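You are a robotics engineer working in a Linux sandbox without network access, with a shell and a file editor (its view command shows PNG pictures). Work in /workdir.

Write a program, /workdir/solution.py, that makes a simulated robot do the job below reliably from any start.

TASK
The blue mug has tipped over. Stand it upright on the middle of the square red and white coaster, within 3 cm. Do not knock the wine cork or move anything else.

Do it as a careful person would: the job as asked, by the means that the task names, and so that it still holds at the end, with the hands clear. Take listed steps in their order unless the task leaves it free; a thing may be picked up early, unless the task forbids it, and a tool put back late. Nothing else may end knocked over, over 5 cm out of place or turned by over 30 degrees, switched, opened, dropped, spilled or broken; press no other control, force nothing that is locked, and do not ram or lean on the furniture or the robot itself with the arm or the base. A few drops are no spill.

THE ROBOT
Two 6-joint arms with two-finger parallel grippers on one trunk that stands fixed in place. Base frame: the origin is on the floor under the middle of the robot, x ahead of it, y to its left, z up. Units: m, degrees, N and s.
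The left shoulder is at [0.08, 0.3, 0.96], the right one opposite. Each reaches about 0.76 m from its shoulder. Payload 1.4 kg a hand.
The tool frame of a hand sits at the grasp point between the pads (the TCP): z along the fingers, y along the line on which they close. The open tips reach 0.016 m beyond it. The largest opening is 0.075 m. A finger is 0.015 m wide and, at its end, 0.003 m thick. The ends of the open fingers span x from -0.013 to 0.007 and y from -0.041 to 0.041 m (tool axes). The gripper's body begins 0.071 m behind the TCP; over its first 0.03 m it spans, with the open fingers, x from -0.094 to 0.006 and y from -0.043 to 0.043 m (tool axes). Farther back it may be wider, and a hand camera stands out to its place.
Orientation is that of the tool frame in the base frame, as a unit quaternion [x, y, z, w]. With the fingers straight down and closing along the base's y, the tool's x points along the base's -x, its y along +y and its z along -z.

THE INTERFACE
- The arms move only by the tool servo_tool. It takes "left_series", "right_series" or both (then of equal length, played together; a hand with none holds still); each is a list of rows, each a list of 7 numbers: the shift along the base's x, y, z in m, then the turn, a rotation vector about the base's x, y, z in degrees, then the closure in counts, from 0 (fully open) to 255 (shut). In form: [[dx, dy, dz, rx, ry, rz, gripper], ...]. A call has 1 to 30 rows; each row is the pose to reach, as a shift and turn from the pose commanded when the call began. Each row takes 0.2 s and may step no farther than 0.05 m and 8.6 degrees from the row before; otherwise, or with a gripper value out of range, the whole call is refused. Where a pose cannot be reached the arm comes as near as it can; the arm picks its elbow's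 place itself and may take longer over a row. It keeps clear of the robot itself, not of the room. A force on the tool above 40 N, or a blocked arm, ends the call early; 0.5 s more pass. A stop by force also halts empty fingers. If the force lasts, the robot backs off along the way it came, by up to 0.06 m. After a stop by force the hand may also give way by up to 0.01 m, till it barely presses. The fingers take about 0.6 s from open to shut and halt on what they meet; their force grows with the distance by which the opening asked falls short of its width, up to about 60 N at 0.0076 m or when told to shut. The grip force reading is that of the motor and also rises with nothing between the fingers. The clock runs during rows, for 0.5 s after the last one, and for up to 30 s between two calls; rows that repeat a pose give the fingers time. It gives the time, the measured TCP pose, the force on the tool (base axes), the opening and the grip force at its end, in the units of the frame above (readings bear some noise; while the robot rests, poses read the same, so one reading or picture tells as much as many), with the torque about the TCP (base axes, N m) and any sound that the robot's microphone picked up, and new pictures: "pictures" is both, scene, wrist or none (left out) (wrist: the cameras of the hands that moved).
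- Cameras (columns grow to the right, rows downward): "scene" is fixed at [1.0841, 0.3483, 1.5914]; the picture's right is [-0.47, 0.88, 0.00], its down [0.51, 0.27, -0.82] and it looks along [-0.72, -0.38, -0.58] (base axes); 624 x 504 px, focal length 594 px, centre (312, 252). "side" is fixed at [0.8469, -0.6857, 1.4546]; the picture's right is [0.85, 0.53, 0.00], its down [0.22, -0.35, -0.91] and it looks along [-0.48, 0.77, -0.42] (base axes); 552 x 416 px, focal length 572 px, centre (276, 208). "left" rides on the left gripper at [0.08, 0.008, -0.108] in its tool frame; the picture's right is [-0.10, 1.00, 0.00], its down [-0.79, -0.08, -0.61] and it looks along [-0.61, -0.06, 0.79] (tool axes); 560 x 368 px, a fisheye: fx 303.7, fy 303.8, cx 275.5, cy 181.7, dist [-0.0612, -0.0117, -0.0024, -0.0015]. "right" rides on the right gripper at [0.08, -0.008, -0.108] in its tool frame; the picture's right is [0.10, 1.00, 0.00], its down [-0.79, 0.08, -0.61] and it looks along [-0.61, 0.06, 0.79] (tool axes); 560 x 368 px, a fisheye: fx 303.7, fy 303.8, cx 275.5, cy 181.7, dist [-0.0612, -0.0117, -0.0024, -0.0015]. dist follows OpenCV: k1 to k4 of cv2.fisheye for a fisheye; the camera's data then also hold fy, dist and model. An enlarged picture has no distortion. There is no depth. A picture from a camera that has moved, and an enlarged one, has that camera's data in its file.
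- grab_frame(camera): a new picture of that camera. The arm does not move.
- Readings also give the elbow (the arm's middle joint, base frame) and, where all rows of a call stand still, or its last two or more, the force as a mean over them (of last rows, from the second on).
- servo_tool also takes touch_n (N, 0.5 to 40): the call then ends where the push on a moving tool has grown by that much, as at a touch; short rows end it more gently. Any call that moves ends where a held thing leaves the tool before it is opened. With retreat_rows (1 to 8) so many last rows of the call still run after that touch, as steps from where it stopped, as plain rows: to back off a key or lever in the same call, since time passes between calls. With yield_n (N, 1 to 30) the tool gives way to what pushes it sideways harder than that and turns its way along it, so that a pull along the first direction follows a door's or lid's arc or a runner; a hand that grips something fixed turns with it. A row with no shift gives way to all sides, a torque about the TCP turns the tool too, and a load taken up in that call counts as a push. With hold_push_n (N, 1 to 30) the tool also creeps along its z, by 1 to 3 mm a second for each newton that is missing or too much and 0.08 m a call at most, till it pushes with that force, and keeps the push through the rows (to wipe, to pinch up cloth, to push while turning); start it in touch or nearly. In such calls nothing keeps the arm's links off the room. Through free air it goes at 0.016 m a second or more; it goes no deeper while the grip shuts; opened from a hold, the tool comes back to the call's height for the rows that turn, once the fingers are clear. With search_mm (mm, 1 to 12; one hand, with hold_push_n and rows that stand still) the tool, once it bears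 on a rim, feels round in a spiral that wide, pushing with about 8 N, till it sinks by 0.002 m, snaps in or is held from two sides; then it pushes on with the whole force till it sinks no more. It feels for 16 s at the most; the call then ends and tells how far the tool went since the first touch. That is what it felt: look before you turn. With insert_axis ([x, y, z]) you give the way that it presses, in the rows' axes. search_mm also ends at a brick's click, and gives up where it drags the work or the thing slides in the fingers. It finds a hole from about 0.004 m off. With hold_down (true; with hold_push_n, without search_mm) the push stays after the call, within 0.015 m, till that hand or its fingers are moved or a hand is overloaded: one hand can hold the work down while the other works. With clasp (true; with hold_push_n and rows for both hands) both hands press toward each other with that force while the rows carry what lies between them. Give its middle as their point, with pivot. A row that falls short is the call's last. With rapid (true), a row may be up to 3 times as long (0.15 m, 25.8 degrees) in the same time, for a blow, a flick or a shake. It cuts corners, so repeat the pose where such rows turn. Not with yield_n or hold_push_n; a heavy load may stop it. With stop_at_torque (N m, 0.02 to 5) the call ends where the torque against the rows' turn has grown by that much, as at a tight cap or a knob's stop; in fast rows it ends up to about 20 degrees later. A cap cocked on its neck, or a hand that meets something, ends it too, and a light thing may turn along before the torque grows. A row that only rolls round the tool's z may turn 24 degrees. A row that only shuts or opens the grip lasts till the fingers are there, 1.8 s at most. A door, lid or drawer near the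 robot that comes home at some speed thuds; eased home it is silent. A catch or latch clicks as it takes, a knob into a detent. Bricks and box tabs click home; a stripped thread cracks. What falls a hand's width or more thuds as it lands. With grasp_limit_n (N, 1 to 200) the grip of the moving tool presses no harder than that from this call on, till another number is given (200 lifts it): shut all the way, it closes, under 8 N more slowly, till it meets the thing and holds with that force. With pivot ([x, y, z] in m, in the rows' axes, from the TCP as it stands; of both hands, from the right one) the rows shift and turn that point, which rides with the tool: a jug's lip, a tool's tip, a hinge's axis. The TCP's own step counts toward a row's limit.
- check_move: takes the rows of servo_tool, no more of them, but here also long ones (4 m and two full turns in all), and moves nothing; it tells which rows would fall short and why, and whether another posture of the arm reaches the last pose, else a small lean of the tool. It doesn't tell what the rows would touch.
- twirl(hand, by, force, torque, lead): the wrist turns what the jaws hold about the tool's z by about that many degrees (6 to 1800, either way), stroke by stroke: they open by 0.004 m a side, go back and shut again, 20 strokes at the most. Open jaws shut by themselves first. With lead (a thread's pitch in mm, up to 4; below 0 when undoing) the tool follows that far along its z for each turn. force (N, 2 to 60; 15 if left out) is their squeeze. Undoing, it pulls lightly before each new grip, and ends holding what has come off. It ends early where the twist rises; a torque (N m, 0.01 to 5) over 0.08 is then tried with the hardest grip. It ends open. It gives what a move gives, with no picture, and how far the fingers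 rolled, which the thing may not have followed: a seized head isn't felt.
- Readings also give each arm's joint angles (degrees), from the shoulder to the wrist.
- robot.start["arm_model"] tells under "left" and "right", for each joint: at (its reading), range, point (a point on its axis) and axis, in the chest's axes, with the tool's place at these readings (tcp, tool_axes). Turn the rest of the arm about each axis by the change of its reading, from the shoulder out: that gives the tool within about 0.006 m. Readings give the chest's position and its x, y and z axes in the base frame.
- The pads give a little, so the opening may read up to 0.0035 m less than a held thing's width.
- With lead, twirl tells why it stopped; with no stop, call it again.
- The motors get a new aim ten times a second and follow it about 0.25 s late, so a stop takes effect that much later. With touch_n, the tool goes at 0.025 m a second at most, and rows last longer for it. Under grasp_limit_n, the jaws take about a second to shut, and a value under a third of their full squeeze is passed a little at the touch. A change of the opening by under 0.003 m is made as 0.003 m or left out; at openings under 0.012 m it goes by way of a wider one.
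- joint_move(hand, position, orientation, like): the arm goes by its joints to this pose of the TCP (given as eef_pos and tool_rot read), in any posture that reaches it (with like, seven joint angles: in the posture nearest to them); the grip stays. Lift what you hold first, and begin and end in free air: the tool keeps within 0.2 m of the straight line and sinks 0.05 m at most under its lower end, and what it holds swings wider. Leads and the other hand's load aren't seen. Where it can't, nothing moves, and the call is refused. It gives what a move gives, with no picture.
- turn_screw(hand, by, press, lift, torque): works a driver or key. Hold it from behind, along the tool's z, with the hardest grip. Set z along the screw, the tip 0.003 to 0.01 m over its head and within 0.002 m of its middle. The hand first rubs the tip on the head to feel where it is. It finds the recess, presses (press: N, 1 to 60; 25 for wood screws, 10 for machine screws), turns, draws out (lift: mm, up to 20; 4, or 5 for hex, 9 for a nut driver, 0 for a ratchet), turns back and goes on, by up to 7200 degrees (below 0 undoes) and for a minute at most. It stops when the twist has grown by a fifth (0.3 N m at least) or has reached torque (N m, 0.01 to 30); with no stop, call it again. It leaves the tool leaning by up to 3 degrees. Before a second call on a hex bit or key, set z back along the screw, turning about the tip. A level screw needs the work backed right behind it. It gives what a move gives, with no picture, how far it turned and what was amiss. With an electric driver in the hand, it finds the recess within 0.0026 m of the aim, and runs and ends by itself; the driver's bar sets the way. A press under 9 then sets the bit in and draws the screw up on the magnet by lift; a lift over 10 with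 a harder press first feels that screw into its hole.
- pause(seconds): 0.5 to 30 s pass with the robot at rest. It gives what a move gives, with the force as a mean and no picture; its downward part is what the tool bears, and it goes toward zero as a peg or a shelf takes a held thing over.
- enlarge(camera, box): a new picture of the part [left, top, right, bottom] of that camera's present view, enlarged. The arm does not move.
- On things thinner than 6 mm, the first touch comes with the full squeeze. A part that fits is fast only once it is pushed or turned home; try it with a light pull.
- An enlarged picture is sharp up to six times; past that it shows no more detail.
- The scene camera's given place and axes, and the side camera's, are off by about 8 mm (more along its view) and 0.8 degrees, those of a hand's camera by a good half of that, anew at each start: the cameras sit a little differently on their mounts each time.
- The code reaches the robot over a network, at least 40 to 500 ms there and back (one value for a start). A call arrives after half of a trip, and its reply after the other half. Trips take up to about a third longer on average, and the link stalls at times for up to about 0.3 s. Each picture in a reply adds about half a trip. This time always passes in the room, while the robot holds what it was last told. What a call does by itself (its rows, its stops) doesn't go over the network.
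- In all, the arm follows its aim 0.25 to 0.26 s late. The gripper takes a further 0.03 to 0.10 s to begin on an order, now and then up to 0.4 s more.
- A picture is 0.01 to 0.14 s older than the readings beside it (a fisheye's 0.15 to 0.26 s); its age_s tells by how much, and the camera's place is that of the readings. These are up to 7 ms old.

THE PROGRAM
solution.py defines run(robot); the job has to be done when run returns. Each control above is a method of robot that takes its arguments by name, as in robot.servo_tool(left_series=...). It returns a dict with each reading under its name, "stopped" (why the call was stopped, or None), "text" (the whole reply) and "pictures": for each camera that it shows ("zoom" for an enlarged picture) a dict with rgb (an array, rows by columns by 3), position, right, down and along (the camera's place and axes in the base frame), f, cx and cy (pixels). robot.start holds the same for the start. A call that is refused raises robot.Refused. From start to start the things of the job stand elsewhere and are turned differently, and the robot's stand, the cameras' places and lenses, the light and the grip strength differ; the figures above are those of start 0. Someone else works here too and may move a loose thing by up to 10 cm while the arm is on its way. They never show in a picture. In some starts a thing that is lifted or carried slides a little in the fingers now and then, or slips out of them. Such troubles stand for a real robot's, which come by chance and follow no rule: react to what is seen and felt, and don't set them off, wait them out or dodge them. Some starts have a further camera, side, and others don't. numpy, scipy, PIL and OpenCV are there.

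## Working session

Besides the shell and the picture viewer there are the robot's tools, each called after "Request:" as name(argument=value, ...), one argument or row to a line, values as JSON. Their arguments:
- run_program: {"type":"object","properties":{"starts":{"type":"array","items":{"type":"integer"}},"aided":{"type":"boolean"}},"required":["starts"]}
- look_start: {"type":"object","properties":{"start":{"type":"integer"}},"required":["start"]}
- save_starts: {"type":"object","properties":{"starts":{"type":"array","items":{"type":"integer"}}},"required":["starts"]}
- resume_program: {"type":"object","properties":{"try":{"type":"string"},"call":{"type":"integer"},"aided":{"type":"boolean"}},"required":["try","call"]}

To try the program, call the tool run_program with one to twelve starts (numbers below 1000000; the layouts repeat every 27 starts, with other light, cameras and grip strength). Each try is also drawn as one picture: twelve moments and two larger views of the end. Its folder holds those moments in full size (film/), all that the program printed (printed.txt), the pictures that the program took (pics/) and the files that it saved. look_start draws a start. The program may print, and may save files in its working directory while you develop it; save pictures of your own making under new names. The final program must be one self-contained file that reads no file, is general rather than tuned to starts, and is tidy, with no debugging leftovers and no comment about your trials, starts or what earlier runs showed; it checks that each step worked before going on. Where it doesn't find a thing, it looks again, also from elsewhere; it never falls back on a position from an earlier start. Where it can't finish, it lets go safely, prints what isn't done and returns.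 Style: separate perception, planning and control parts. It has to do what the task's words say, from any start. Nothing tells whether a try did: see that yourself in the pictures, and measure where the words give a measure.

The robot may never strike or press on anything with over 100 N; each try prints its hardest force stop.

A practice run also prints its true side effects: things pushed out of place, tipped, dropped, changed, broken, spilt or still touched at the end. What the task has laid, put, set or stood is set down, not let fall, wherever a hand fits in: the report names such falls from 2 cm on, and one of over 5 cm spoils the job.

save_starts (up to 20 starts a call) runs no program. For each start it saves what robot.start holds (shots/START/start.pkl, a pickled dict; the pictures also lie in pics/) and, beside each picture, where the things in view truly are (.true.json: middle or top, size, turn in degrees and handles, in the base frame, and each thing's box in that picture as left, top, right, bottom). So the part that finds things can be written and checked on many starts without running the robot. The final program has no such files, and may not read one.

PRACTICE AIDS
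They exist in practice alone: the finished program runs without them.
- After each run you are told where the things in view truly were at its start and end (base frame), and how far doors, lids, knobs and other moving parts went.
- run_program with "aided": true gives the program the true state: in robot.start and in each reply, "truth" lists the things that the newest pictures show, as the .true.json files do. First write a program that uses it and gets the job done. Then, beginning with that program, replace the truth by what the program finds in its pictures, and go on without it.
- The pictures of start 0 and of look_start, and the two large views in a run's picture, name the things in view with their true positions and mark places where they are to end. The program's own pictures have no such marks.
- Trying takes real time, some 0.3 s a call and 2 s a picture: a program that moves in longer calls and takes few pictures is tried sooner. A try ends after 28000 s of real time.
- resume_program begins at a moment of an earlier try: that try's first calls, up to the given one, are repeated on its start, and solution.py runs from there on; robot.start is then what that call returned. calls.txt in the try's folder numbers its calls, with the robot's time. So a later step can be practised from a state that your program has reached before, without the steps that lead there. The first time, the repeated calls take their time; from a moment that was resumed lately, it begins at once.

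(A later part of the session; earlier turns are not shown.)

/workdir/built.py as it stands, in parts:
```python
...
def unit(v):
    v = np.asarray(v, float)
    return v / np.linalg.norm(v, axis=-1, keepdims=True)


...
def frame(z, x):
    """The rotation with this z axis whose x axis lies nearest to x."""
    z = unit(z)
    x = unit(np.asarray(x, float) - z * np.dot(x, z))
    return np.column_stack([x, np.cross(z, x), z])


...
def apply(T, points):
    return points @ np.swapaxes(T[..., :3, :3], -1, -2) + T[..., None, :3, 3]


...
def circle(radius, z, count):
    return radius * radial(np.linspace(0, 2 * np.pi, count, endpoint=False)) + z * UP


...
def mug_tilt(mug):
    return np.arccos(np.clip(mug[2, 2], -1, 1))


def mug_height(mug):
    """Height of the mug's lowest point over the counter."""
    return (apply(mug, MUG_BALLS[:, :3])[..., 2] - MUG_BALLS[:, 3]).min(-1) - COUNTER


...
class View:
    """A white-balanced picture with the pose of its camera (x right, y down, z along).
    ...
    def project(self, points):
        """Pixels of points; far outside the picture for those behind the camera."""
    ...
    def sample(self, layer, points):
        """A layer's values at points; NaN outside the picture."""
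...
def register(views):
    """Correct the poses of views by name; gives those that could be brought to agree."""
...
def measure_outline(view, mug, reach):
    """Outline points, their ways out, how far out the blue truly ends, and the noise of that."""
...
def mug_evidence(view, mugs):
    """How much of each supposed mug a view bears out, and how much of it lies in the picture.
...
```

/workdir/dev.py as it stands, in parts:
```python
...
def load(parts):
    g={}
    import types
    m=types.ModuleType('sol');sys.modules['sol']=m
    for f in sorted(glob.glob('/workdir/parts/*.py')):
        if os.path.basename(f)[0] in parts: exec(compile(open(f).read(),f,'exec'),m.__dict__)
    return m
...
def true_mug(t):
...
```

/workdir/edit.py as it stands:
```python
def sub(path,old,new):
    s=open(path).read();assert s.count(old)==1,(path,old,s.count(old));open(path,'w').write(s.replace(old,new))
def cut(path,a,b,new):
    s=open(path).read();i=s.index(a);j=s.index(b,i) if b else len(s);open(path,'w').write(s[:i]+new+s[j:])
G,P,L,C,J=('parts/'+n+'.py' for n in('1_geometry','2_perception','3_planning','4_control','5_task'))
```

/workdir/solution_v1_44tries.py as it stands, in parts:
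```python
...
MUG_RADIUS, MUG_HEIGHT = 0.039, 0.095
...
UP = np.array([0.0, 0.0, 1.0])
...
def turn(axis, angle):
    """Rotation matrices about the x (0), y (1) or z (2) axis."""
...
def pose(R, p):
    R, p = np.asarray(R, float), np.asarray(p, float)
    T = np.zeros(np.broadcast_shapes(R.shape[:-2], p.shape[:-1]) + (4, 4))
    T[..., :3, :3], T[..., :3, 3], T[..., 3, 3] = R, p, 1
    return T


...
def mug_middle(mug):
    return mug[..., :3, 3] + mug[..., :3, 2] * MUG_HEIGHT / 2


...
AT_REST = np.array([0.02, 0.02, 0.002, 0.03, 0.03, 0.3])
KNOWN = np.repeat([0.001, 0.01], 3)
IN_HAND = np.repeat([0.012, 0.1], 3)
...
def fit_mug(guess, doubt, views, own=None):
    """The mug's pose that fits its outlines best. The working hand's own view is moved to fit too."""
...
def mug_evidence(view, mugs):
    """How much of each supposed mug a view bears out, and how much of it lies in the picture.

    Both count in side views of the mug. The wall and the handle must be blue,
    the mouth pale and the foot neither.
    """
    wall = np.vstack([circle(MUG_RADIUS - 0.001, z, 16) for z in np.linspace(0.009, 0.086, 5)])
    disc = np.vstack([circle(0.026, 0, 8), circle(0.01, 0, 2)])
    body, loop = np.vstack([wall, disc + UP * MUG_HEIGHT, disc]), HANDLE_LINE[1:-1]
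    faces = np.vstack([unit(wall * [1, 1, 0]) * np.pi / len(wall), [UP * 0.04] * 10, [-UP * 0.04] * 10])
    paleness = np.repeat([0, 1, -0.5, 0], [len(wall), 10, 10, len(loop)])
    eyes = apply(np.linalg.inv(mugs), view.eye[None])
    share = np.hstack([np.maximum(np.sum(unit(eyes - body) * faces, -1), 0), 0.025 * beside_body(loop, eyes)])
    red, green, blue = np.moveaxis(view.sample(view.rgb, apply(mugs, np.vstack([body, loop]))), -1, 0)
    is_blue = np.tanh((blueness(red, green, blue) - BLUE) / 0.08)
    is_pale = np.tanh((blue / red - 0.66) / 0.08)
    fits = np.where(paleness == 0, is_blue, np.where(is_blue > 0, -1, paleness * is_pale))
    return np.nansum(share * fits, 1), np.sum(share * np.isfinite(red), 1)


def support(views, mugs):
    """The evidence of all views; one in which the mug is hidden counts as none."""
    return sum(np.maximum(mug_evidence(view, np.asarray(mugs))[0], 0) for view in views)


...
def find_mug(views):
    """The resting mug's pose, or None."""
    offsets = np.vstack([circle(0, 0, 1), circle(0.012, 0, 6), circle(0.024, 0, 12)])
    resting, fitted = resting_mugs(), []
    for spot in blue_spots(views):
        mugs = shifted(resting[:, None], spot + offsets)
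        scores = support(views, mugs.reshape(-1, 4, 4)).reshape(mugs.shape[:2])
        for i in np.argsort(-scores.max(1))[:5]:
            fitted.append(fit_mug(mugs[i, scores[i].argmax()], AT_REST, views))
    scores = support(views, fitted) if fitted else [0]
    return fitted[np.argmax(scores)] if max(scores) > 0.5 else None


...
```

View /workdir/v/a.png

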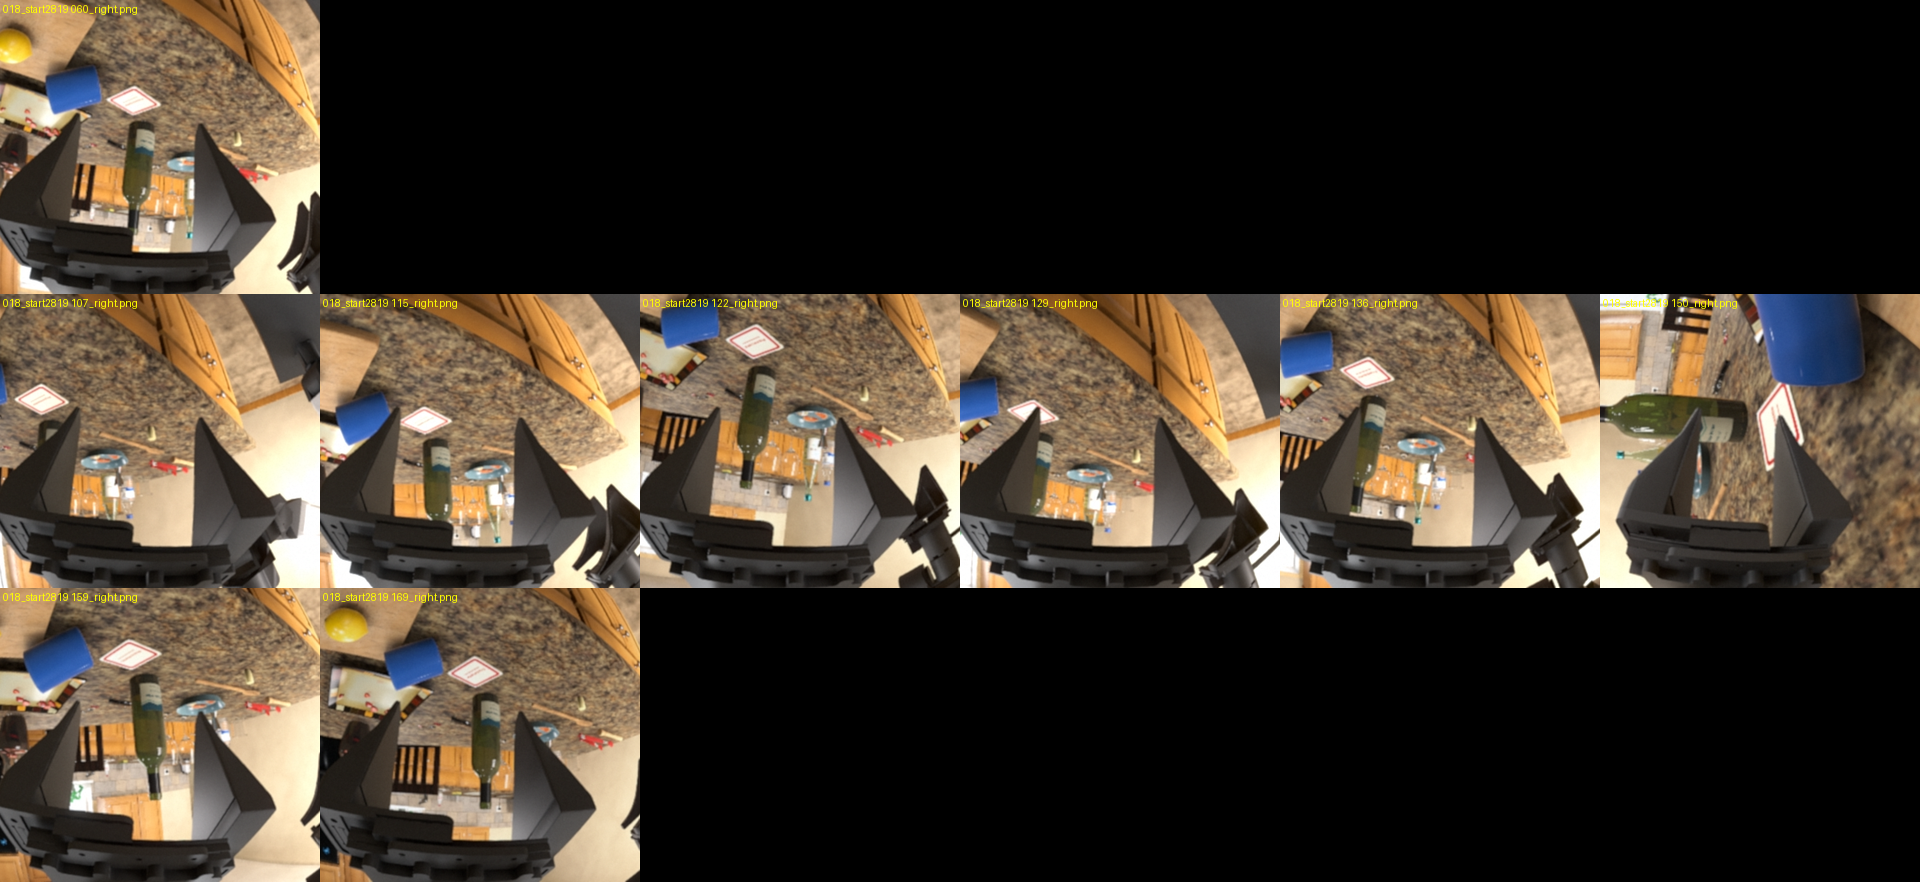

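```bash
cd /workdir && cat > mk_bench.py <<'E'
"""cache of all registered surveys of recorded runs, with the truth where the run was aided"""
from dev import *
from multiprocessing import Pool
import cv2
S=load('012')
def one(f):
    out=[];log=pickle.load(open(f+'/log.pkl','rb')) if os.path.exists(f+'/log.pkl') else None
    fs=sorted(glob.glob(f+'/pics/*.png'));P=[(int(os.path.basename(x).split('_')[0]),os.path.basename(x)[:-4].split('_',1)[1],x) for x in fs];P.sort()
    P=[p for p in P if p[0]>0]
    grabs=[e for e in log if e[1]=='grab_frame'] if log else None
    for i in range(len(P)-3):
        if [p[1] for p in P[i:i+4]]==['scene','side','left','right']:
            pics={}
            for n,c,x in P[i:i+4]:
                p=json.load(open(x[:-4]+'.json'));p['rgb']=cv2.imread(x)[...,::-1];pics[c]=p
            V=S.register({c:S.View(p) for c,p in pics.items()})
            T=grabs[i+3][4] if grabs and len(grabs)==len(P) else None
            if len(V)>=2:out.append((f[5:],P[i][0],{c:(x,V[c].pose) for n,c,x in P[i:i+4] if c in V},T))
    return out
if __name__=='__main__':
    fs=sorted(glob.glob('runs/01[1-8]_*'))
    with Pool(2) as p:R=sum(p.map(one,fs,1),[])
    pickle.dump(R,open('v/bench.pkl','wb'));print(len(R),sum(r[3] is not None for r in R))
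E
OMP_NUM_THREADS=1 timeout 3000 python3 mk_bench.py
```

```text
253 109
```

```bash
cd /workdir && python3 - <<'E'
from edit import *
sub(P,'''    Both count in side views of the mug. The wall and the handle must be blue,
    the mouth pale and the foot neither.''','''    Both count in side views of the mug. The wall and the handle must be blue,
    the mouth pale and the foot tan.''')
sub(P,'np.tanh((blue / red - 0.66) / 0.08)','np.tanh((green / red - 0.835) / 0.035)')
sub(P,'[0, 1, -0.5, 0]','[0, 1, -0.8, 0]')
sub(P,'''KNOWN = np.repeat''','''PROPPED = np.repeat([0.015, 0.25], 3)
KNOWN = np.repeat''')
sub(P,'''    """The resting mug's pose, or None."""''','''    """The resting mug's pose, or None. It counts as propped on something only if that fits clearly better."""''')
sub(P,'''    scores = support(views, fitted) if fitted else [0]
    return fitted[np.argmax(scores)] if max(scores) > 0.5 else None
''','''    if not fitted:
        return None
    flat = fitted[np.argmax(support(views, fitted))]
    flipped = flat @ pose(turn(0, np.pi), UP * MUG_HEIGHT)
    mugs = [flat, fit_mug(flat, PROPPED, views), fit_mug(flipped, PROPPED, views)]
    scores = support(views, mugs) - [0, 0.15, 0.15]
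    return mugs[scores.argmax()] if scores.max() > 0.5 else None
''')
E
cat > t_bench.py <<'E'
from dev import *
from multiprocessing import Pool
import cv2,types
S=load('012');O=types.ModuleType('old');sys.modules['old']=O;exec(open('solution_v1_44tries.py').read(),O.__dict__)
mm=lambda v:(np.asarray(v)*1000).round().astype(int).tolist()
def views_of(M,d,only=None):
    out=[]
    for c,(x,T) in d.items():
        if only and c not in only:continue
        p=json.load(open(x[:-4]+'.json'));p['rgb']=cv2.imread(x)[...,::-1];v=M.View(p);v.pose=T;out.append(v)
    return out
def diff(A,B):
    if A is None or B is None:return (0,0) if A is B else (999,999)
    return int(np.linalg.norm(S.mug_middle(A)-S.mug_middle(B))*1000),int(np.degrees(np.arccos(np.clip(A[:3,2]@B[:3,2],-1,1))))
only=sys.argv[1].split(',') if len(sys.argv)>1 else None
def one(r):
    f,n,d,T=r;V=views_of(S,d,only)
    if not V:return None
    A=O.find_mug(views_of(O,d,only));B=S.find_mug(V);t=true_mug(T['mug']) if T else None
    return f,n,A,B,t,(S.support(V,[B])[0] if B is not None else 0),(S.support(V,[A])[0] if A is not None else 0)
if __name__=='__main__':
    R=pickle.load(open('v/bench.pkl','rb'))
    with Pool(2) as p:R=[r for r in p.map(one,R,4) if r]
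    for f,n,A,B,t,sb,sa in R:
        d=diff(A,B)
        if max(d)>3 or '2819' in f or (t is not None and max(diff(B,t))>12):print(f,n,'old-new',d,'new',None if B is None else (mm(S.mug_middle(B)),B[:3,2].round(2).tolist()),'%.2f %.2f'%(sa,sb),'vs truth',None if t is None else (diff(A,t),diff(B,t)))
    print(len(R))
E
OMP_NUM_THREADS=1 timeout 3000 python3 t_bench.py
```

```text
011_start23 174 old-new (10, 146) new ([649, -134, 937], [-0.73, -0.69, 0.01]) 1.21 1.23 vs truth ((57, 93), (61, 87))
011_start23 179 old-new (0, 0) new ([607, -66, 939], [-0.93, -0.36, 0.0]) 1.28 1.28 vs truth ((44, 86), (44, 86))
011_start23 184 old-new (0, 0) new ([572, 0, 938], [0.95, 0.32, 0.02]) 1.30 1.30 vs truth ((48, 90), (47, 89))
011_start23 189 old-new (0, 0) new ([557, 87, 951], [0.09, -0.01, 1.0]) 1.72 1.72 vs truth ((33, 5), (33, 5))
013_start45 6 old-new (0, 0) new ([614, -42, 939], [0.15, 0.99, 0.01]) 3.54 3.54 vs truth ((13, 0), (13, 0))
014_start54 110 old-new (0, 0) new ([630, -100, 955], [0.02, -0.01, 1.0]) 1.68 1.68 vs truth ((30, 3), (30, 3))
014_start54 125 old-new (0, 0) new ([431, 35, 950], [-0.04, -0.01, 1.0]) 1.14 1.14 vs truth ((84, 3), (84, 3))
018_start2711 129 old-new (46, 1) new ([515, -16, 980], [0.01, 0.0, 1.0]) 1.58 2.98 vs truth None
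018_start2792 108 old-new (15, 89) new ([483, -76, 941], [-0.63, -0.78, 0.05]) 1.52 1.47 vs truth None
018_start2819 6 old-new (0, 0) new ([548, -80, 939], [0.21, 0.98, 0.04]) 2.78 2.78 vs truth None
018_start2819 57 old-new (7, 25) new ([577, -168, 952], [-0.38, 0.8, -0.47]) 1.82 2.96 vs truth None
018_start2819 104 old-new (0, 0) new ([601, -195, 937], [0.74, 0.67, 0.02]) 1.71 1.71 vs truth None
018_start2819 112 old-new (0, 0) new ([603, -197, 937], [0.73, 0.69, 0.03]) 2.11 2.11 vs truth None
018_start2819 119 old-new (4, 1) new ([602, -194, 938], [0.7, 0.72, 0.0]) 1.39 1.37 vs truth None
018_start2819 126 old-new (0, 0) new ([601, -195, 937], [0.74, 0.67, 0.03]) 2.06 2.06 vs truth None
018_start2819 133 old-new (20, 32) new ([577, -165, 952], [-0.37, 0.81, -0.44]) 1.30 2.17 vs truth None
018_start2819 147 old-new (46, 127) new ([623, -162, 937], [-0.12, -0.99, 0.02]) 0.93 0.98 vs truth None
018_start2819 156 old-new (57, 111) new ([617, -205, 940], [0.59, 0.8, 0.0]) 1.49 1.60 vs truth None
018_start2819 166 old-new (8, 26) new ([577, -169, 952], [-0.37, 0.8, -0.47]) 1.61 2.72 vs truth None
018_start2819 211 old-new (9, 24) new ([578, -169, 952], [-0.36, 0.81, -0.46]) 2.08 3.31 vs truth None
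018_start2819 223 old-new (8, 24) new ([578, -170, 952], [-0.37, 0.81, -0.46]) 1.60 2.58 vs truth None
018_start2819 265 old-new (8, 24) new ([578, -170, 952], [-0.36, 0.81, -0.46]) 1.82 3.32 vs truth None
018_start2819 276 old-new (1, 0) new ([616, -197, 943], [-0.52, -0.85, -0.01]) 1.75 1.73 vs truth None
253
```

```bash
cd /workdir && cat > t_over.py <<'E'
from t_bench import *
import cv2
R=[r for r in pickle.load(open('v/bench.pkl','rb')) if r[0]==os.environ['RUN'] and r[1] in eval(os.environ['NS'])]
rows=[]
for f,n,d,T in R:
    V=views_of(S,d);M=S.find_mug(V);print(n,mm(S.mug_middle(M)),M[:3,2].round(2),M[:3,0].round(2),'h',S.mug_height(M).round(4),[np.ravel(S.mug_evidence(v,M[None])).round(2).tolist() for v in V]);row=[]
    for v,(x,_) in zip(V,d.values()):
        im=np.pad(cv2.imread(x),((60,60),(60,60),(0,0)));u=np.clip(v.project(S.mug_middle(M)).astype(int),0,np.array(im.shape[1::-1])-121)
        c=cv2.resize(im[u[1]:u[1]+120,u[0]:u[0]+120],None,fx=4,fy=4,interpolation=cv2.INTER_CUBIC)
        for P,col in((S.circle(.039,.095,24),(0,0,255)),(S.circle(.036,0,24),(0,255,0)),(S.HANDLE_LINE,(0,255,255))):
            for q in (v.project(S.apply(M,P))-u+60.5)*4:cv2.circle(c,tuple(np.int32(q).tolist()),2,col,-1)
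        row.append(c)
    rows.append(np.hstack(row+[row[0]*0]*(4-len(row))))
cv2.imwrite('v/a.png',np.vstack(rows))
E
RUN=018_start2819 NS='(57,156,211)' python3 t_over.py
```

```text
57 [577, -168, 952] [-0.38  0.8  -0.47] [ 0.8   0.02 -0.61] h -0.0046 [[0.45, 1.06], [0.84, 1.16], [0.8, 0.96], [0.87, 0.93]]
156 [617, -205, 940] [0.59 0.8  0.  ] [ 0.72 -0.53 -0.44] h 0.001 [[-0.16, 1.03], [0.47, 0.96], [0.57, 0.97], [0.56, 0.93]]
211 [578, -169, 952] [-0.36  0.81 -0.46] [ 0.8   0.01 -0.6 ] h -0.0042 [[0.95, 1.03], [0.83, 1.16], [0.66, 0.91], [0.87, 0.93]]
```

View /workdir/v/a.png

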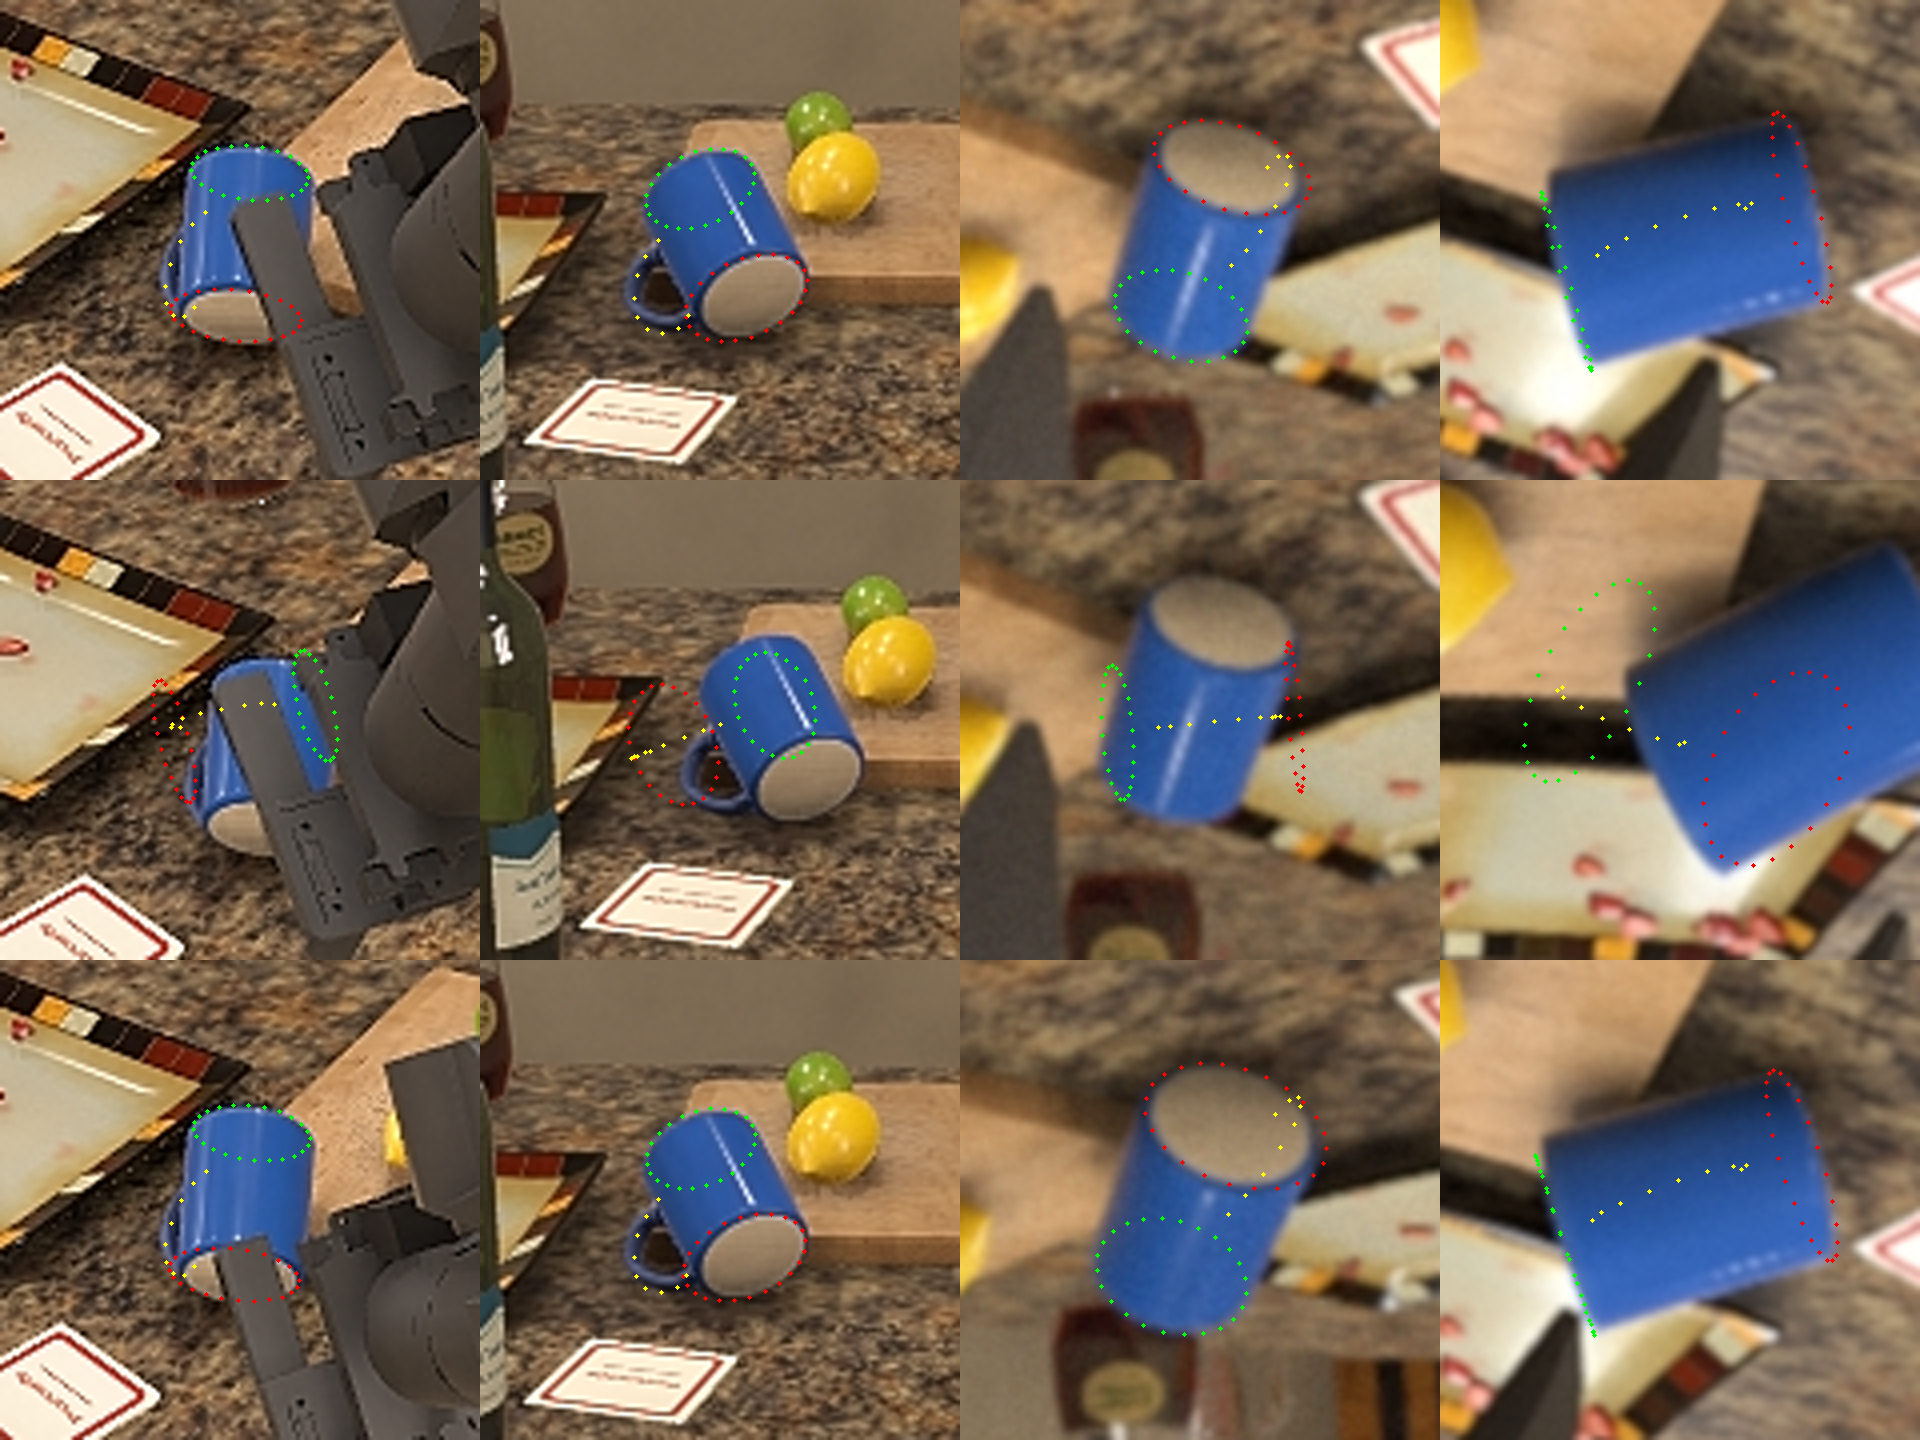

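```bash
cd /workdir && cat > t_x.py <<'E'
from t_bench import *
R=[r for r in pickle.load(open('v/bench.pkl','rb')) if r[0]=='018_start2819' and r[1] in (57,133,166,211,265)]
for f,n,d,T in R:
    V=views_of(S,d);M=S.find_mug(V)
    F=S.fit_mug(M@S.pose(S.turn(0,np.pi),S.UP*S.MUG_HEIGHT),S.PROPPED,V)
    for X in M,F:
        res=np.concatenate([S.measure_outline(v,X,0.004)[2] for v in V])
        print(n,mm(S.mug_middle(X)),X[:3,2].round(2),X[:3,0].round(2),'h',S.mug_height(X).round(4),[np.ravel(S.mug_evidence(v,X[None])).round(2).tolist() for v in V],len(res),(np.abs(res)<0.001).sum(),np.median(np.abs(res)).round(5))
    for c,v in zip(d,V):
        col=v.sample(v.rgb,S.apply(M,np.vstack([S.circle(0.022,.095,8),S.circle(0.01,.095,4)])));col=np.nanmedian(col,0);print('    ',c,col.round(2),(col/col[0]).round(2))
E
python3 t_x.py
```

```text
57 [577, -168, 952] [-0.38  0.8  -0.47] [ 0.8   0.02 -0.61] h -0.0046 [[0.45, 1.06], [0.84, 1.16], [0.8, 0.96], [0.87, 0.93]] 252 120 0.00112
57 [576, -166, 952] [ 0.42 -0.81  0.4 ] [ 0.74  0.06 -0.67] h -0.0021 [[0.21, 1.02], [0.71, 1.15], [0.57, 0.94], [0.86, 0.94]] 253 165 0.00069
     scene [1.17 1.01 0.79] [1.   0.86 0.67]
     side [1.18 1.   0.78] [1.   0.84 0.66]
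     left [1.18 1.   0.77] [1.   0.85 0.66]
     right [0.36 0.61 1.03] [1.   1.7  2.87]
133 [577, -165, 952] [-0.37  0.81 -0.44] [ 0.79  0.03 -0.61] h -0.0047 [[0.48, 1.05], [0.81, 1.16], [-0.01, 0.95], [0.88, 0.93]] 202 96 0.00104
133 [576, -164, 952] [ 0.43 -0.81  0.39] [ 0.74  0.06 -0.67] h -0.0025 [[0.18, 1.02], [0.69, 1.15], [-0.24, 0.92], [0.87, 0.93]] 207 137 0.00066
     scene [0.6  0.56 0.54] [1.   0.94 0.9 ]
     side [1.2  1.01 0.8 ] [1.   0.85 0.67]
     left [0.83 0.71 0.58] [1.   0.86 0.7 ]
     right [0.43 0.64 1.09] [1.   1.49 2.53]
166 [577, -169, 952] [-0.37  0.8  -0.47] [ 0.8   0.02 -0.6 ] h -0.0043 [[0.2, 1.05], [0.82, 1.16], [0.82, 0.96], [0.87, 0.93]] 245 103 0.00116
166 [576, -167, 952] [ 0.42 -0.82  0.4 ] [ 0.74  0.06 -0.67] h -0.002 [[-0.09, 1.02], [0.74, 1.15], [0.59, 0.94], [0.87, 0.93]] 245 152 0.00069
     scene [1.05 0.9  0.7 ] [1.   0.86 0.67]
     side [1.18 0.99 0.78] [1.   0.84 0.66]
     left [1.17 0.99 0.77] [1.   0.84 0.66]
     right [0.34 0.6  1.06] [1.   1.77 3.14]
211 [578, -169, 952] [-0.36  0.81 -0.46] [ 0.8   0.01 -0.6 ] h -0.0042 [[0.95, 1.03], [0.83, 1.16], [0.66, 0.91], [0.87, 0.93]] 266 116 0.00118
211 [576, -168, 952] [ 0.42 -0.82  0.4 ] [ 0.75  0.06 -0.66] h -0.0019 [[0.69, 1.02], [0.71, 1.15], [0.48, 0.88], [0.86, 0.94]] 268 156 0.00071
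     scene [0.71 0.67 0.64] [1.   0.94 0.9 ]
     side [1.2  1.02 0.81] [1.   0.85 0.67]
     left [1.23 1.03 0.81] [1.   0.84 0.66]
     right [0.36 0.61 1.07] [1.  1.7 3. ]
265 [578, -170, 952] [-0.36  0.81 -0.46] [ 0.8   0.01 -0.6 ] h -0.004 [[0.99, 1.06], [0.86, 1.16], [0.61, 0.88], [0.86, 0.93]] 265 112 0.00133
265 [576, -169, 952] [ 0.42 -0.82  0.39] [ 0.75  0.07 -0.66] h -0.0019 [[0.73, 1.02], [0.72, 1.15], [0.42, 0.83], [0.86, 0.94]] 267 165 0.00068
     scene [1.26 1.08 0.85] [1.   0.86 0.68]
     side [1.2  1.01 0.81] [1.   0.84 0.68]
     left [1.15 0.96 0.75] [1.   0.84 0.65]
     right [0.35 0.61 1.07] [1.   1.74 3.07]
```

```bash
cd /workdir && cat > t_x.py <<'E'
from t_bench import *
def outline_score(views,M):
    s=0
    for v in views:
        _,_,ends,noise=S.measure_outline(v,M,0.003)
        s+=np.sum(np.exp(-(ends/noise)**2))/70
    return s
def discs(views,M):
    out=[]
    for v in views:
        eye=S.apply(np.linalg.inv(M),v.eye[None])[0]
        for kind,z,sg in(('foot',0,-1),('mouth',S.MUG_HEIGHT,1)):
            face=sg*S.unit(eye-S.UP*z)[2]
            if face>0.2:
                c=v.sample(v.rgb,S.apply(M,np.vstack([S.circle(0.024,z,8),S.circle(0.01,z,2)])));c=c[np.isfinite(c[:,0])]
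                if len(c):out.append((kind,face,np.median(c[:,1]/c[:,0]),np.median(c[:,2]/c[:,0]),np.median(c[:,1]),c[:,1].std()/c[:,1].mean()))
    return out
def job(r):
    f,n,d,T=r;V=views_of(S,d);M=O.find_mug(views_of(O,d))
    if M is None:return None
    if '2819' in f and n>6:
        M=S.pose(S.frame([.42,-.82,.4],[.75,.06,-.66]),np.array([.576,-.167,.952])-.0475*S.unit([.42,-.82,.4]))
    P=S.fit_mug(M,S.PROPPED,V);F=S.fit_mug(P@S.pose(S.turn(0,np.pi),S.UP*S.MUG_HEIGHT),S.PROPPED,V)
    return f,n,len(V),np.degrees(S.mug_tilt(M)),[S.support(V,[X])[0] for X in(M,P,F)],[outline_score(V,X) for X in (M,P,F)],diff(M,P),discs(V,P)
if __name__=='__main__':
    R=pickle.load(open('v/bench.pkl','rb'))
    with Pool(2) as p:R=[r for r in p.map(job,R,4) if r]
    pickle.dump(R,open('v/x.pkl','wb'))
    for r in sorted(R,key=lambda r:r[5][1]-r[5][2])[:45]:print(r[:3],'%.0f'%r[3],np.round(r[4],2),np.round(r[5],2),r[6])
    print()
    for r in sorted(R,key=lambda r:r[4][1]-r[4][2])[:25]:print(r[:3],'%.0f'%r[3],np.round(r[4],2),np.round(r[5],2),r[6])
    print()
    for r in sorted(R,key=lambda r:r[5][0]-r[5][1])[:25]:print(r[:3],'%.0f'%r[3],np.round(r[4],2),np.round(r[5],2),r[6])
E
OMP_NUM_THREADS=1 python3 t_x.py
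```

```text
('018_start2792', 108, 4) 2 [1.52 1.84 1.79] [0.25 0.33 1.28] (25, 6)
('014_start54', 110, 4) 1 [1.68 1.47 1.15] [0.47 0.55 0.73] (5, 1)
('011_start23', 189, 4) 5 [1.72 1.78 1.04] [0.46 0.56 0.71] (3, 1)
('011_start23', 151, 3) 2 [2.26 2.25 1.47] [1.26 1.28 1.4 ] (0, 0)
('016_start1018', 129, 4) 89 [1.43 1.47 1.13] [0.13 0.16 0.26] (5, 4)
('011_start23', 184, 3) 89 [1.3  1.22 1.15] [0.19 0.2  0.28] (1, 3)
('011_start23', 179, 3) 90 [1.28 1.24 1.12] [0.14 0.26 0.32] (5, 5)
('016_start1018', 124, 4) 89 [1.53 1.42 1.1 ] [0.19 0.26 0.3 ] (2, 4)
('011_start23', 157, 3) 2 [2.21 2.19 1.46] [1.28 1.3  1.34] (0, 0)
('016_start1018', 119, 4) 90 [1.53 1.5  1.17] [0.19 0.25 0.29] (4, 5)
('014_start54', 125, 3) 2 [1.14 1.05 0.85] [0.32 0.36 0.39] (10, 13)
('011_start23', 162, 3) 2 [2.2  2.2  1.47] [1.33 1.37 1.4 ] (0, 0)
('017_start1024', 106, 4) 89 [1.58 1.48 1.18] [0.23 0.27 0.27] (5, 2)
('018_start2711', 129, 4) 2 [1.58 1.79 0.82] [0.25 0.5  0.5 ] (5, 5)
('011_start23', 169, 3) 4 [2.61 2.64 1.44] [1.38 1.38 1.37] (1, 1)
('011_start24', 6, 4) 90 [3.14 3.16 2.28] [2.06 2.08 2.06] (0, 0)
('011_start23', 174, 3) 90 [1.21 1.21 1.2 ] [0.18 0.32 0.29] (5, 3)
('011_start23', 95, 3) 1 [2.62 2.59 1.29] [1.53 1.52 1.4 ] (0, 0)
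('018_start2738', 6, 4) 88 [2.28 2.27 1.41] [1.74 1.76 1.56] (0, 0)
('018_start2711', 6, 4) 88 [3.59 3.56 2.07] [2.35 2.36 2.16] (0, 0)
('014_start54', 105, 3) 2 [2.07 2.12 0.91] [1.24 1.33 1.13] (0, 0)
('016_start1017', 6, 4) 89 [3.11 3.1  1.93] [1.91 1.91 1.7 ] (0, 0)
('018_start2819', 6, 4) 88 [2.78 2.78 1.55] [2.03 2.03 1.8 ] (0, 0)
('016_start1018', 114, 4) 4 [1.86 1.85 1.29] [1.64 1.65 1.41] (0, 0)
('011_start23', 102, 3) 6 [2.48 2.6  1.17] [1.42 1.57 1.33] (1, 1)
('016_start1018', 108, 4) 1 [1.75 1.75 1.25] [1.42 1.42 1.16] (0, 0)
('014_start51', 6, 4) 89 [3.46 3.46 2.51] [2.32 2.32 2.05] (0, 0)
('016_start1020', 6, 4) 89 [3.23 3.22 2.26] [2.06 2.06 1.78] (0, 0)
('011_start23', 196, 3) 2 [2.19 2.19 1.22] [1.42 1.41 1.12] (0, 0)
('011_start24', 113, 4) 1 [3.1  3.09 1.55] [1.56 1.58 1.28] (0, 0)
('016_start1018', 102, 4) 1 [1.64 1.65 1.18] [1.35 1.36 1.06] (0, 0)
('014_start54', 115, 3) 2 [1.76 1.76 0.93] [0.9  1.13 0.83] (2, 0)
('018_start2765', 6, 4) 88 [3.18 3.16 1.87] [2.22 2.22 1.93] (0, 0)
('011_start23', 107, 3) 3 [2.97 3.05 1.74] [1.72 1.77 1.47] (0, 0)
('016_start1015', 6, 4) 90 [2.97 2.96 2.04] [1.9  1.89 1.59] (0, 0)
('014_start54', 120, 4) 3 [2.15 2.37 1.51] [1.36 1.52 1.21] (0, 0)
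('017_start1024', 111, 4) 2 [2.84 2.87 1.75] [1.56 1.65 1.34] (1, 0)
('014_start54', 87, 3) 0 [2.62 2.62 1.3 ] [1.6  1.6  1.27] (0, 0)
('018_start2711', 114, 4) 3 [3.08 3.07 1.78] [1.82 1.88 1.55] (0, 0)
('013_start50', 18, 4) 90 [3.34 3.35 2.16] [1.99 2.02 1.68] (0, 0)
('015_start1010', 6, 4) 88 [3.5  3.51 2.33] [2.23 2.25 1.9 ] (0, 0)
('013_start50', 6, 4) 90 [3.31 3.29 2.09] [2.02 2.05 1.69] (0, 0)
('013_start49', 6, 4) 89 [2.78 2.78 2.04] [2.18 2.16 1.8 ] (0, 0)
('013_start49', 18, 4) 89 [2.77 2.77 2.02] [2.19 2.17 1.81] (0, 0)
('014_start54', 99, 3) 0 [2.17 2.17 0.82] [1.42 1.42 1.06] (0, 0)

('018_start2819', 126, 4) 67 [2.67 2.81 3.42] [1.15 2.47 1.89] (3, 0)
('018_start2819', 211, 4) 67 [2.75 2.73 3.33] [2.26 2.29 1.73] (0, 0)
('018_start2819', 265, 4) 67 [2.74 2.72 3.3 ] [2.15 2.38 1.68] (1, 0)
('018_start2819', 57, 4) 67 [2.38 2.34 2.91] [2.18 2.32 1.78] (1, 0)
('018_start2819', 276, 4) 67 [2.15 2.14 2.69] [1.83 2.19 1.62] (1, 0)
('018_start2819', 156, 4) 67 [2.19 2.16 2.68] [2.05 2.19 1.64] (0, 0)
('018_start2819', 166, 4) 67 [2.22 2.2  2.66] [2.17 2.2  1.62] (0, 0)
('018_start2819', 119, 4) 67 [2.08 2.14 2.56] [0.92 1.92 1.48] (3, 0)
('018_start2819', 223, 4) 67 [2.18 2.15 2.57] [1.91 2.18 1.6 ] (1, 0)
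('018_start2819', 133, 4) 67 [1.72 1.74 2.15] [1.22 1.93 1.44] (3, 0)
('018_start2819', 112, 4) 67 [2.71 2.84 3.23] [1.59 2.44 1.81] (2, 0)
('018_start2819', 104, 4) 67 [2.2  2.31 2.61] [0.65 2.01 1.39] (4, 0)
('018_start2819', 147, 4) 67 [1.27 1.25 1.49] [0.98 1.46 0.93] (3, 0)
('011_start23', 174, 3) 90 [1.21 1.21 1.2 ] [0.18 0.32 0.29] (5, 3)
('018_start2792', 108, 4) 2 [1.52 1.84 1.79] [0.25 0.33 1.28] (25, 6)
('011_start23', 184, 3) 89 [1.3  1.22 1.15] [0.19 0.2  0.28] (1, 3)
('011_start23', 179, 3) 90 [1.28 1.24 1.12] [0.14 0.26 0.32] (5, 5)
('014_start54', 125, 3) 2 [1.14 1.05 0.85] [0.32 0.36 0.39] (10, 13)
('017_start1024', 106, 4) 89 [1.58 1.48 1.18] [0.23 0.27 0.27] (5, 2)
('014_start54', 110, 4) 1 [1.68 1.47 1.15] [0.47 0.55 0.73] (5, 1)
('016_start1018', 124, 4) 89 [1.53 1.42 1.1 ] [0.19 0.26 0.3 ] (2, 4)
('016_start1018', 119, 4) 90 [1.53 1.5  1.17] [0.19 0.25 0.29] (4, 5)
('016_start1018', 129, 4) 89 [1.43 1.47 1.13] [0.13 0.16 0.26] (5, 4)
('014_start56', 6, 4) 89 [2.15 2.15 1.8 ] [1.8  1.8  1.32] (0, 0)
('014_start56', 68, 4) 89 [2.91 2.91 2.48] [1.66 1.66 1.25] (0, 0)

('018_start2819', 104, 4) 67 [2.2  2.31 2.61] [0.65 2.01 1.39] (4, 0)
('018_start2819', 126, 4) 67 [2.67 2.81 3.42] [1.15 2.47 1.89] (3, 0)
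('018_start2819', 119, 4) 67 [2.08 2.14 2.56] [0.92 1.92 1.48] (3, 0)
('018_start2819', 112, 4) 67 [2.71 2.84 3.23] [1.59 2.44 1.81] (2, 0)
('017_start1024', 121, 4) 3 [2.95 2.9  1.56] [1.38 2.13 1.53] (3, 2)
('014_start54', 130, 3) 2 [2.67 2.78 1.4 ] [0.88 1.6  1.15] (3, 0)
('018_start2819', 133, 4) 67 [1.72 1.74 2.15] [1.22 1.93 1.44] (3, 0)
('018_start2819', 147, 4) 67 [1.27 1.25 1.49] [0.98 1.46 0.93] (3, 0)
('018_start2819', 276, 4) 67 [2.15 2.14 2.69] [1.83 2.19 1.62] (1, 0)
('018_start2819', 223, 4) 67 [2.18 2.15 2.57] [1.91 2.18 1.6 ] (1, 0)
('018_start2711', 129, 4) 2 [1.58 1.79 0.82] [0.25 0.5  0.5 ] (5, 5)
('014_start54', 115, 3) 2 [1.76 1.76 0.93] [0.9  1.13 0.83] (2, 0)
('018_start2819', 265, 4) 67 [2.74 2.72 3.3 ] [2.15 2.38 1.68] (1, 0)
('014_start54', 120, 4) 3 [2.15 2.37 1.51] [1.36 1.52 1.21] (0, 0)
('011_start23', 102, 3) 6 [2.48 2.6  1.17] [1.42 1.57 1.33] (1, 1)
('018_start2819', 57, 4) 67 [2.38 2.34 2.91] [2.18 2.32 1.78] (1, 0)
('018_start2819', 156, 4) 67 [2.19 2.16 2.68] [2.05 2.19 1.64] (0, 0)
('011_start23', 174, 3) 90 [1.21 1.21 1.2 ] [0.18 0.32 0.29] (5, 3)
('011_start23', 179, 3) 90 [1.28 1.24 1.12] [0.14 0.26 0.32] (5, 5)
('018_start2711', 134, 4) 1 [3.07 3.05 1.86] [2.   2.11 1.65] (0, 0)
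('018_start2792', 118, 4) 0 [3.35 3.34 2.25] [2.02 2.12 1.5 ] (0, 0)
('018_start2792', 113, 4) 2 [3.1  3.11 2.04] [1.88 1.98 1.43] (0, 0)
('011_start23', 189, 4) 5 [1.72 1.78 1.04] [0.46 0.56 0.71] (3, 1)
('014_start54', 105, 3) 2 [2.07 2.12 0.91] [1.24 1.33 1.13] (0, 0)
('017_start1024', 111, 4) 2 [2.84 2.87 1.75] [1.56 1.65 1.34] (1, 0)
```

```bash
cd /workdir && python3 - <<'E'
import pickle,numpy as np,cv2
R=pickle.load(open('v/x.pkl','rb'))
im=np.full((700,1500,3),255,np.uint8)
for r in R:
    if r[5][1]<1.2:continue
    for k,face,g,b,l,sd in r[7]:
        col=(0,0,255) if k=='mouth' else (0,150,0)
        for j,(y,lo,hi) in enumerate(((b,.4,1.1),(l,0,2),(sd,0,.5))):
            cv2.circle(im,(int(j*500+np.clip((g-.7)/.35,0,1)*490),int(690-np.clip((y-lo)/(hi-lo),0,1)*680)),2+int(face*3),col,1)
for j in range(3):
    for g in(.75,.8,.85,.9,.95,1.):x=int(j*500+(g-.7)/.35*490);cv2.line(im,(x,0),(x,700),(220,220,220));cv2.putText(im,str(g),(x,695),0,.4,(0,0,0))
cv2.imwrite('v/a.png',im)
E
```

```text
(no output)
```

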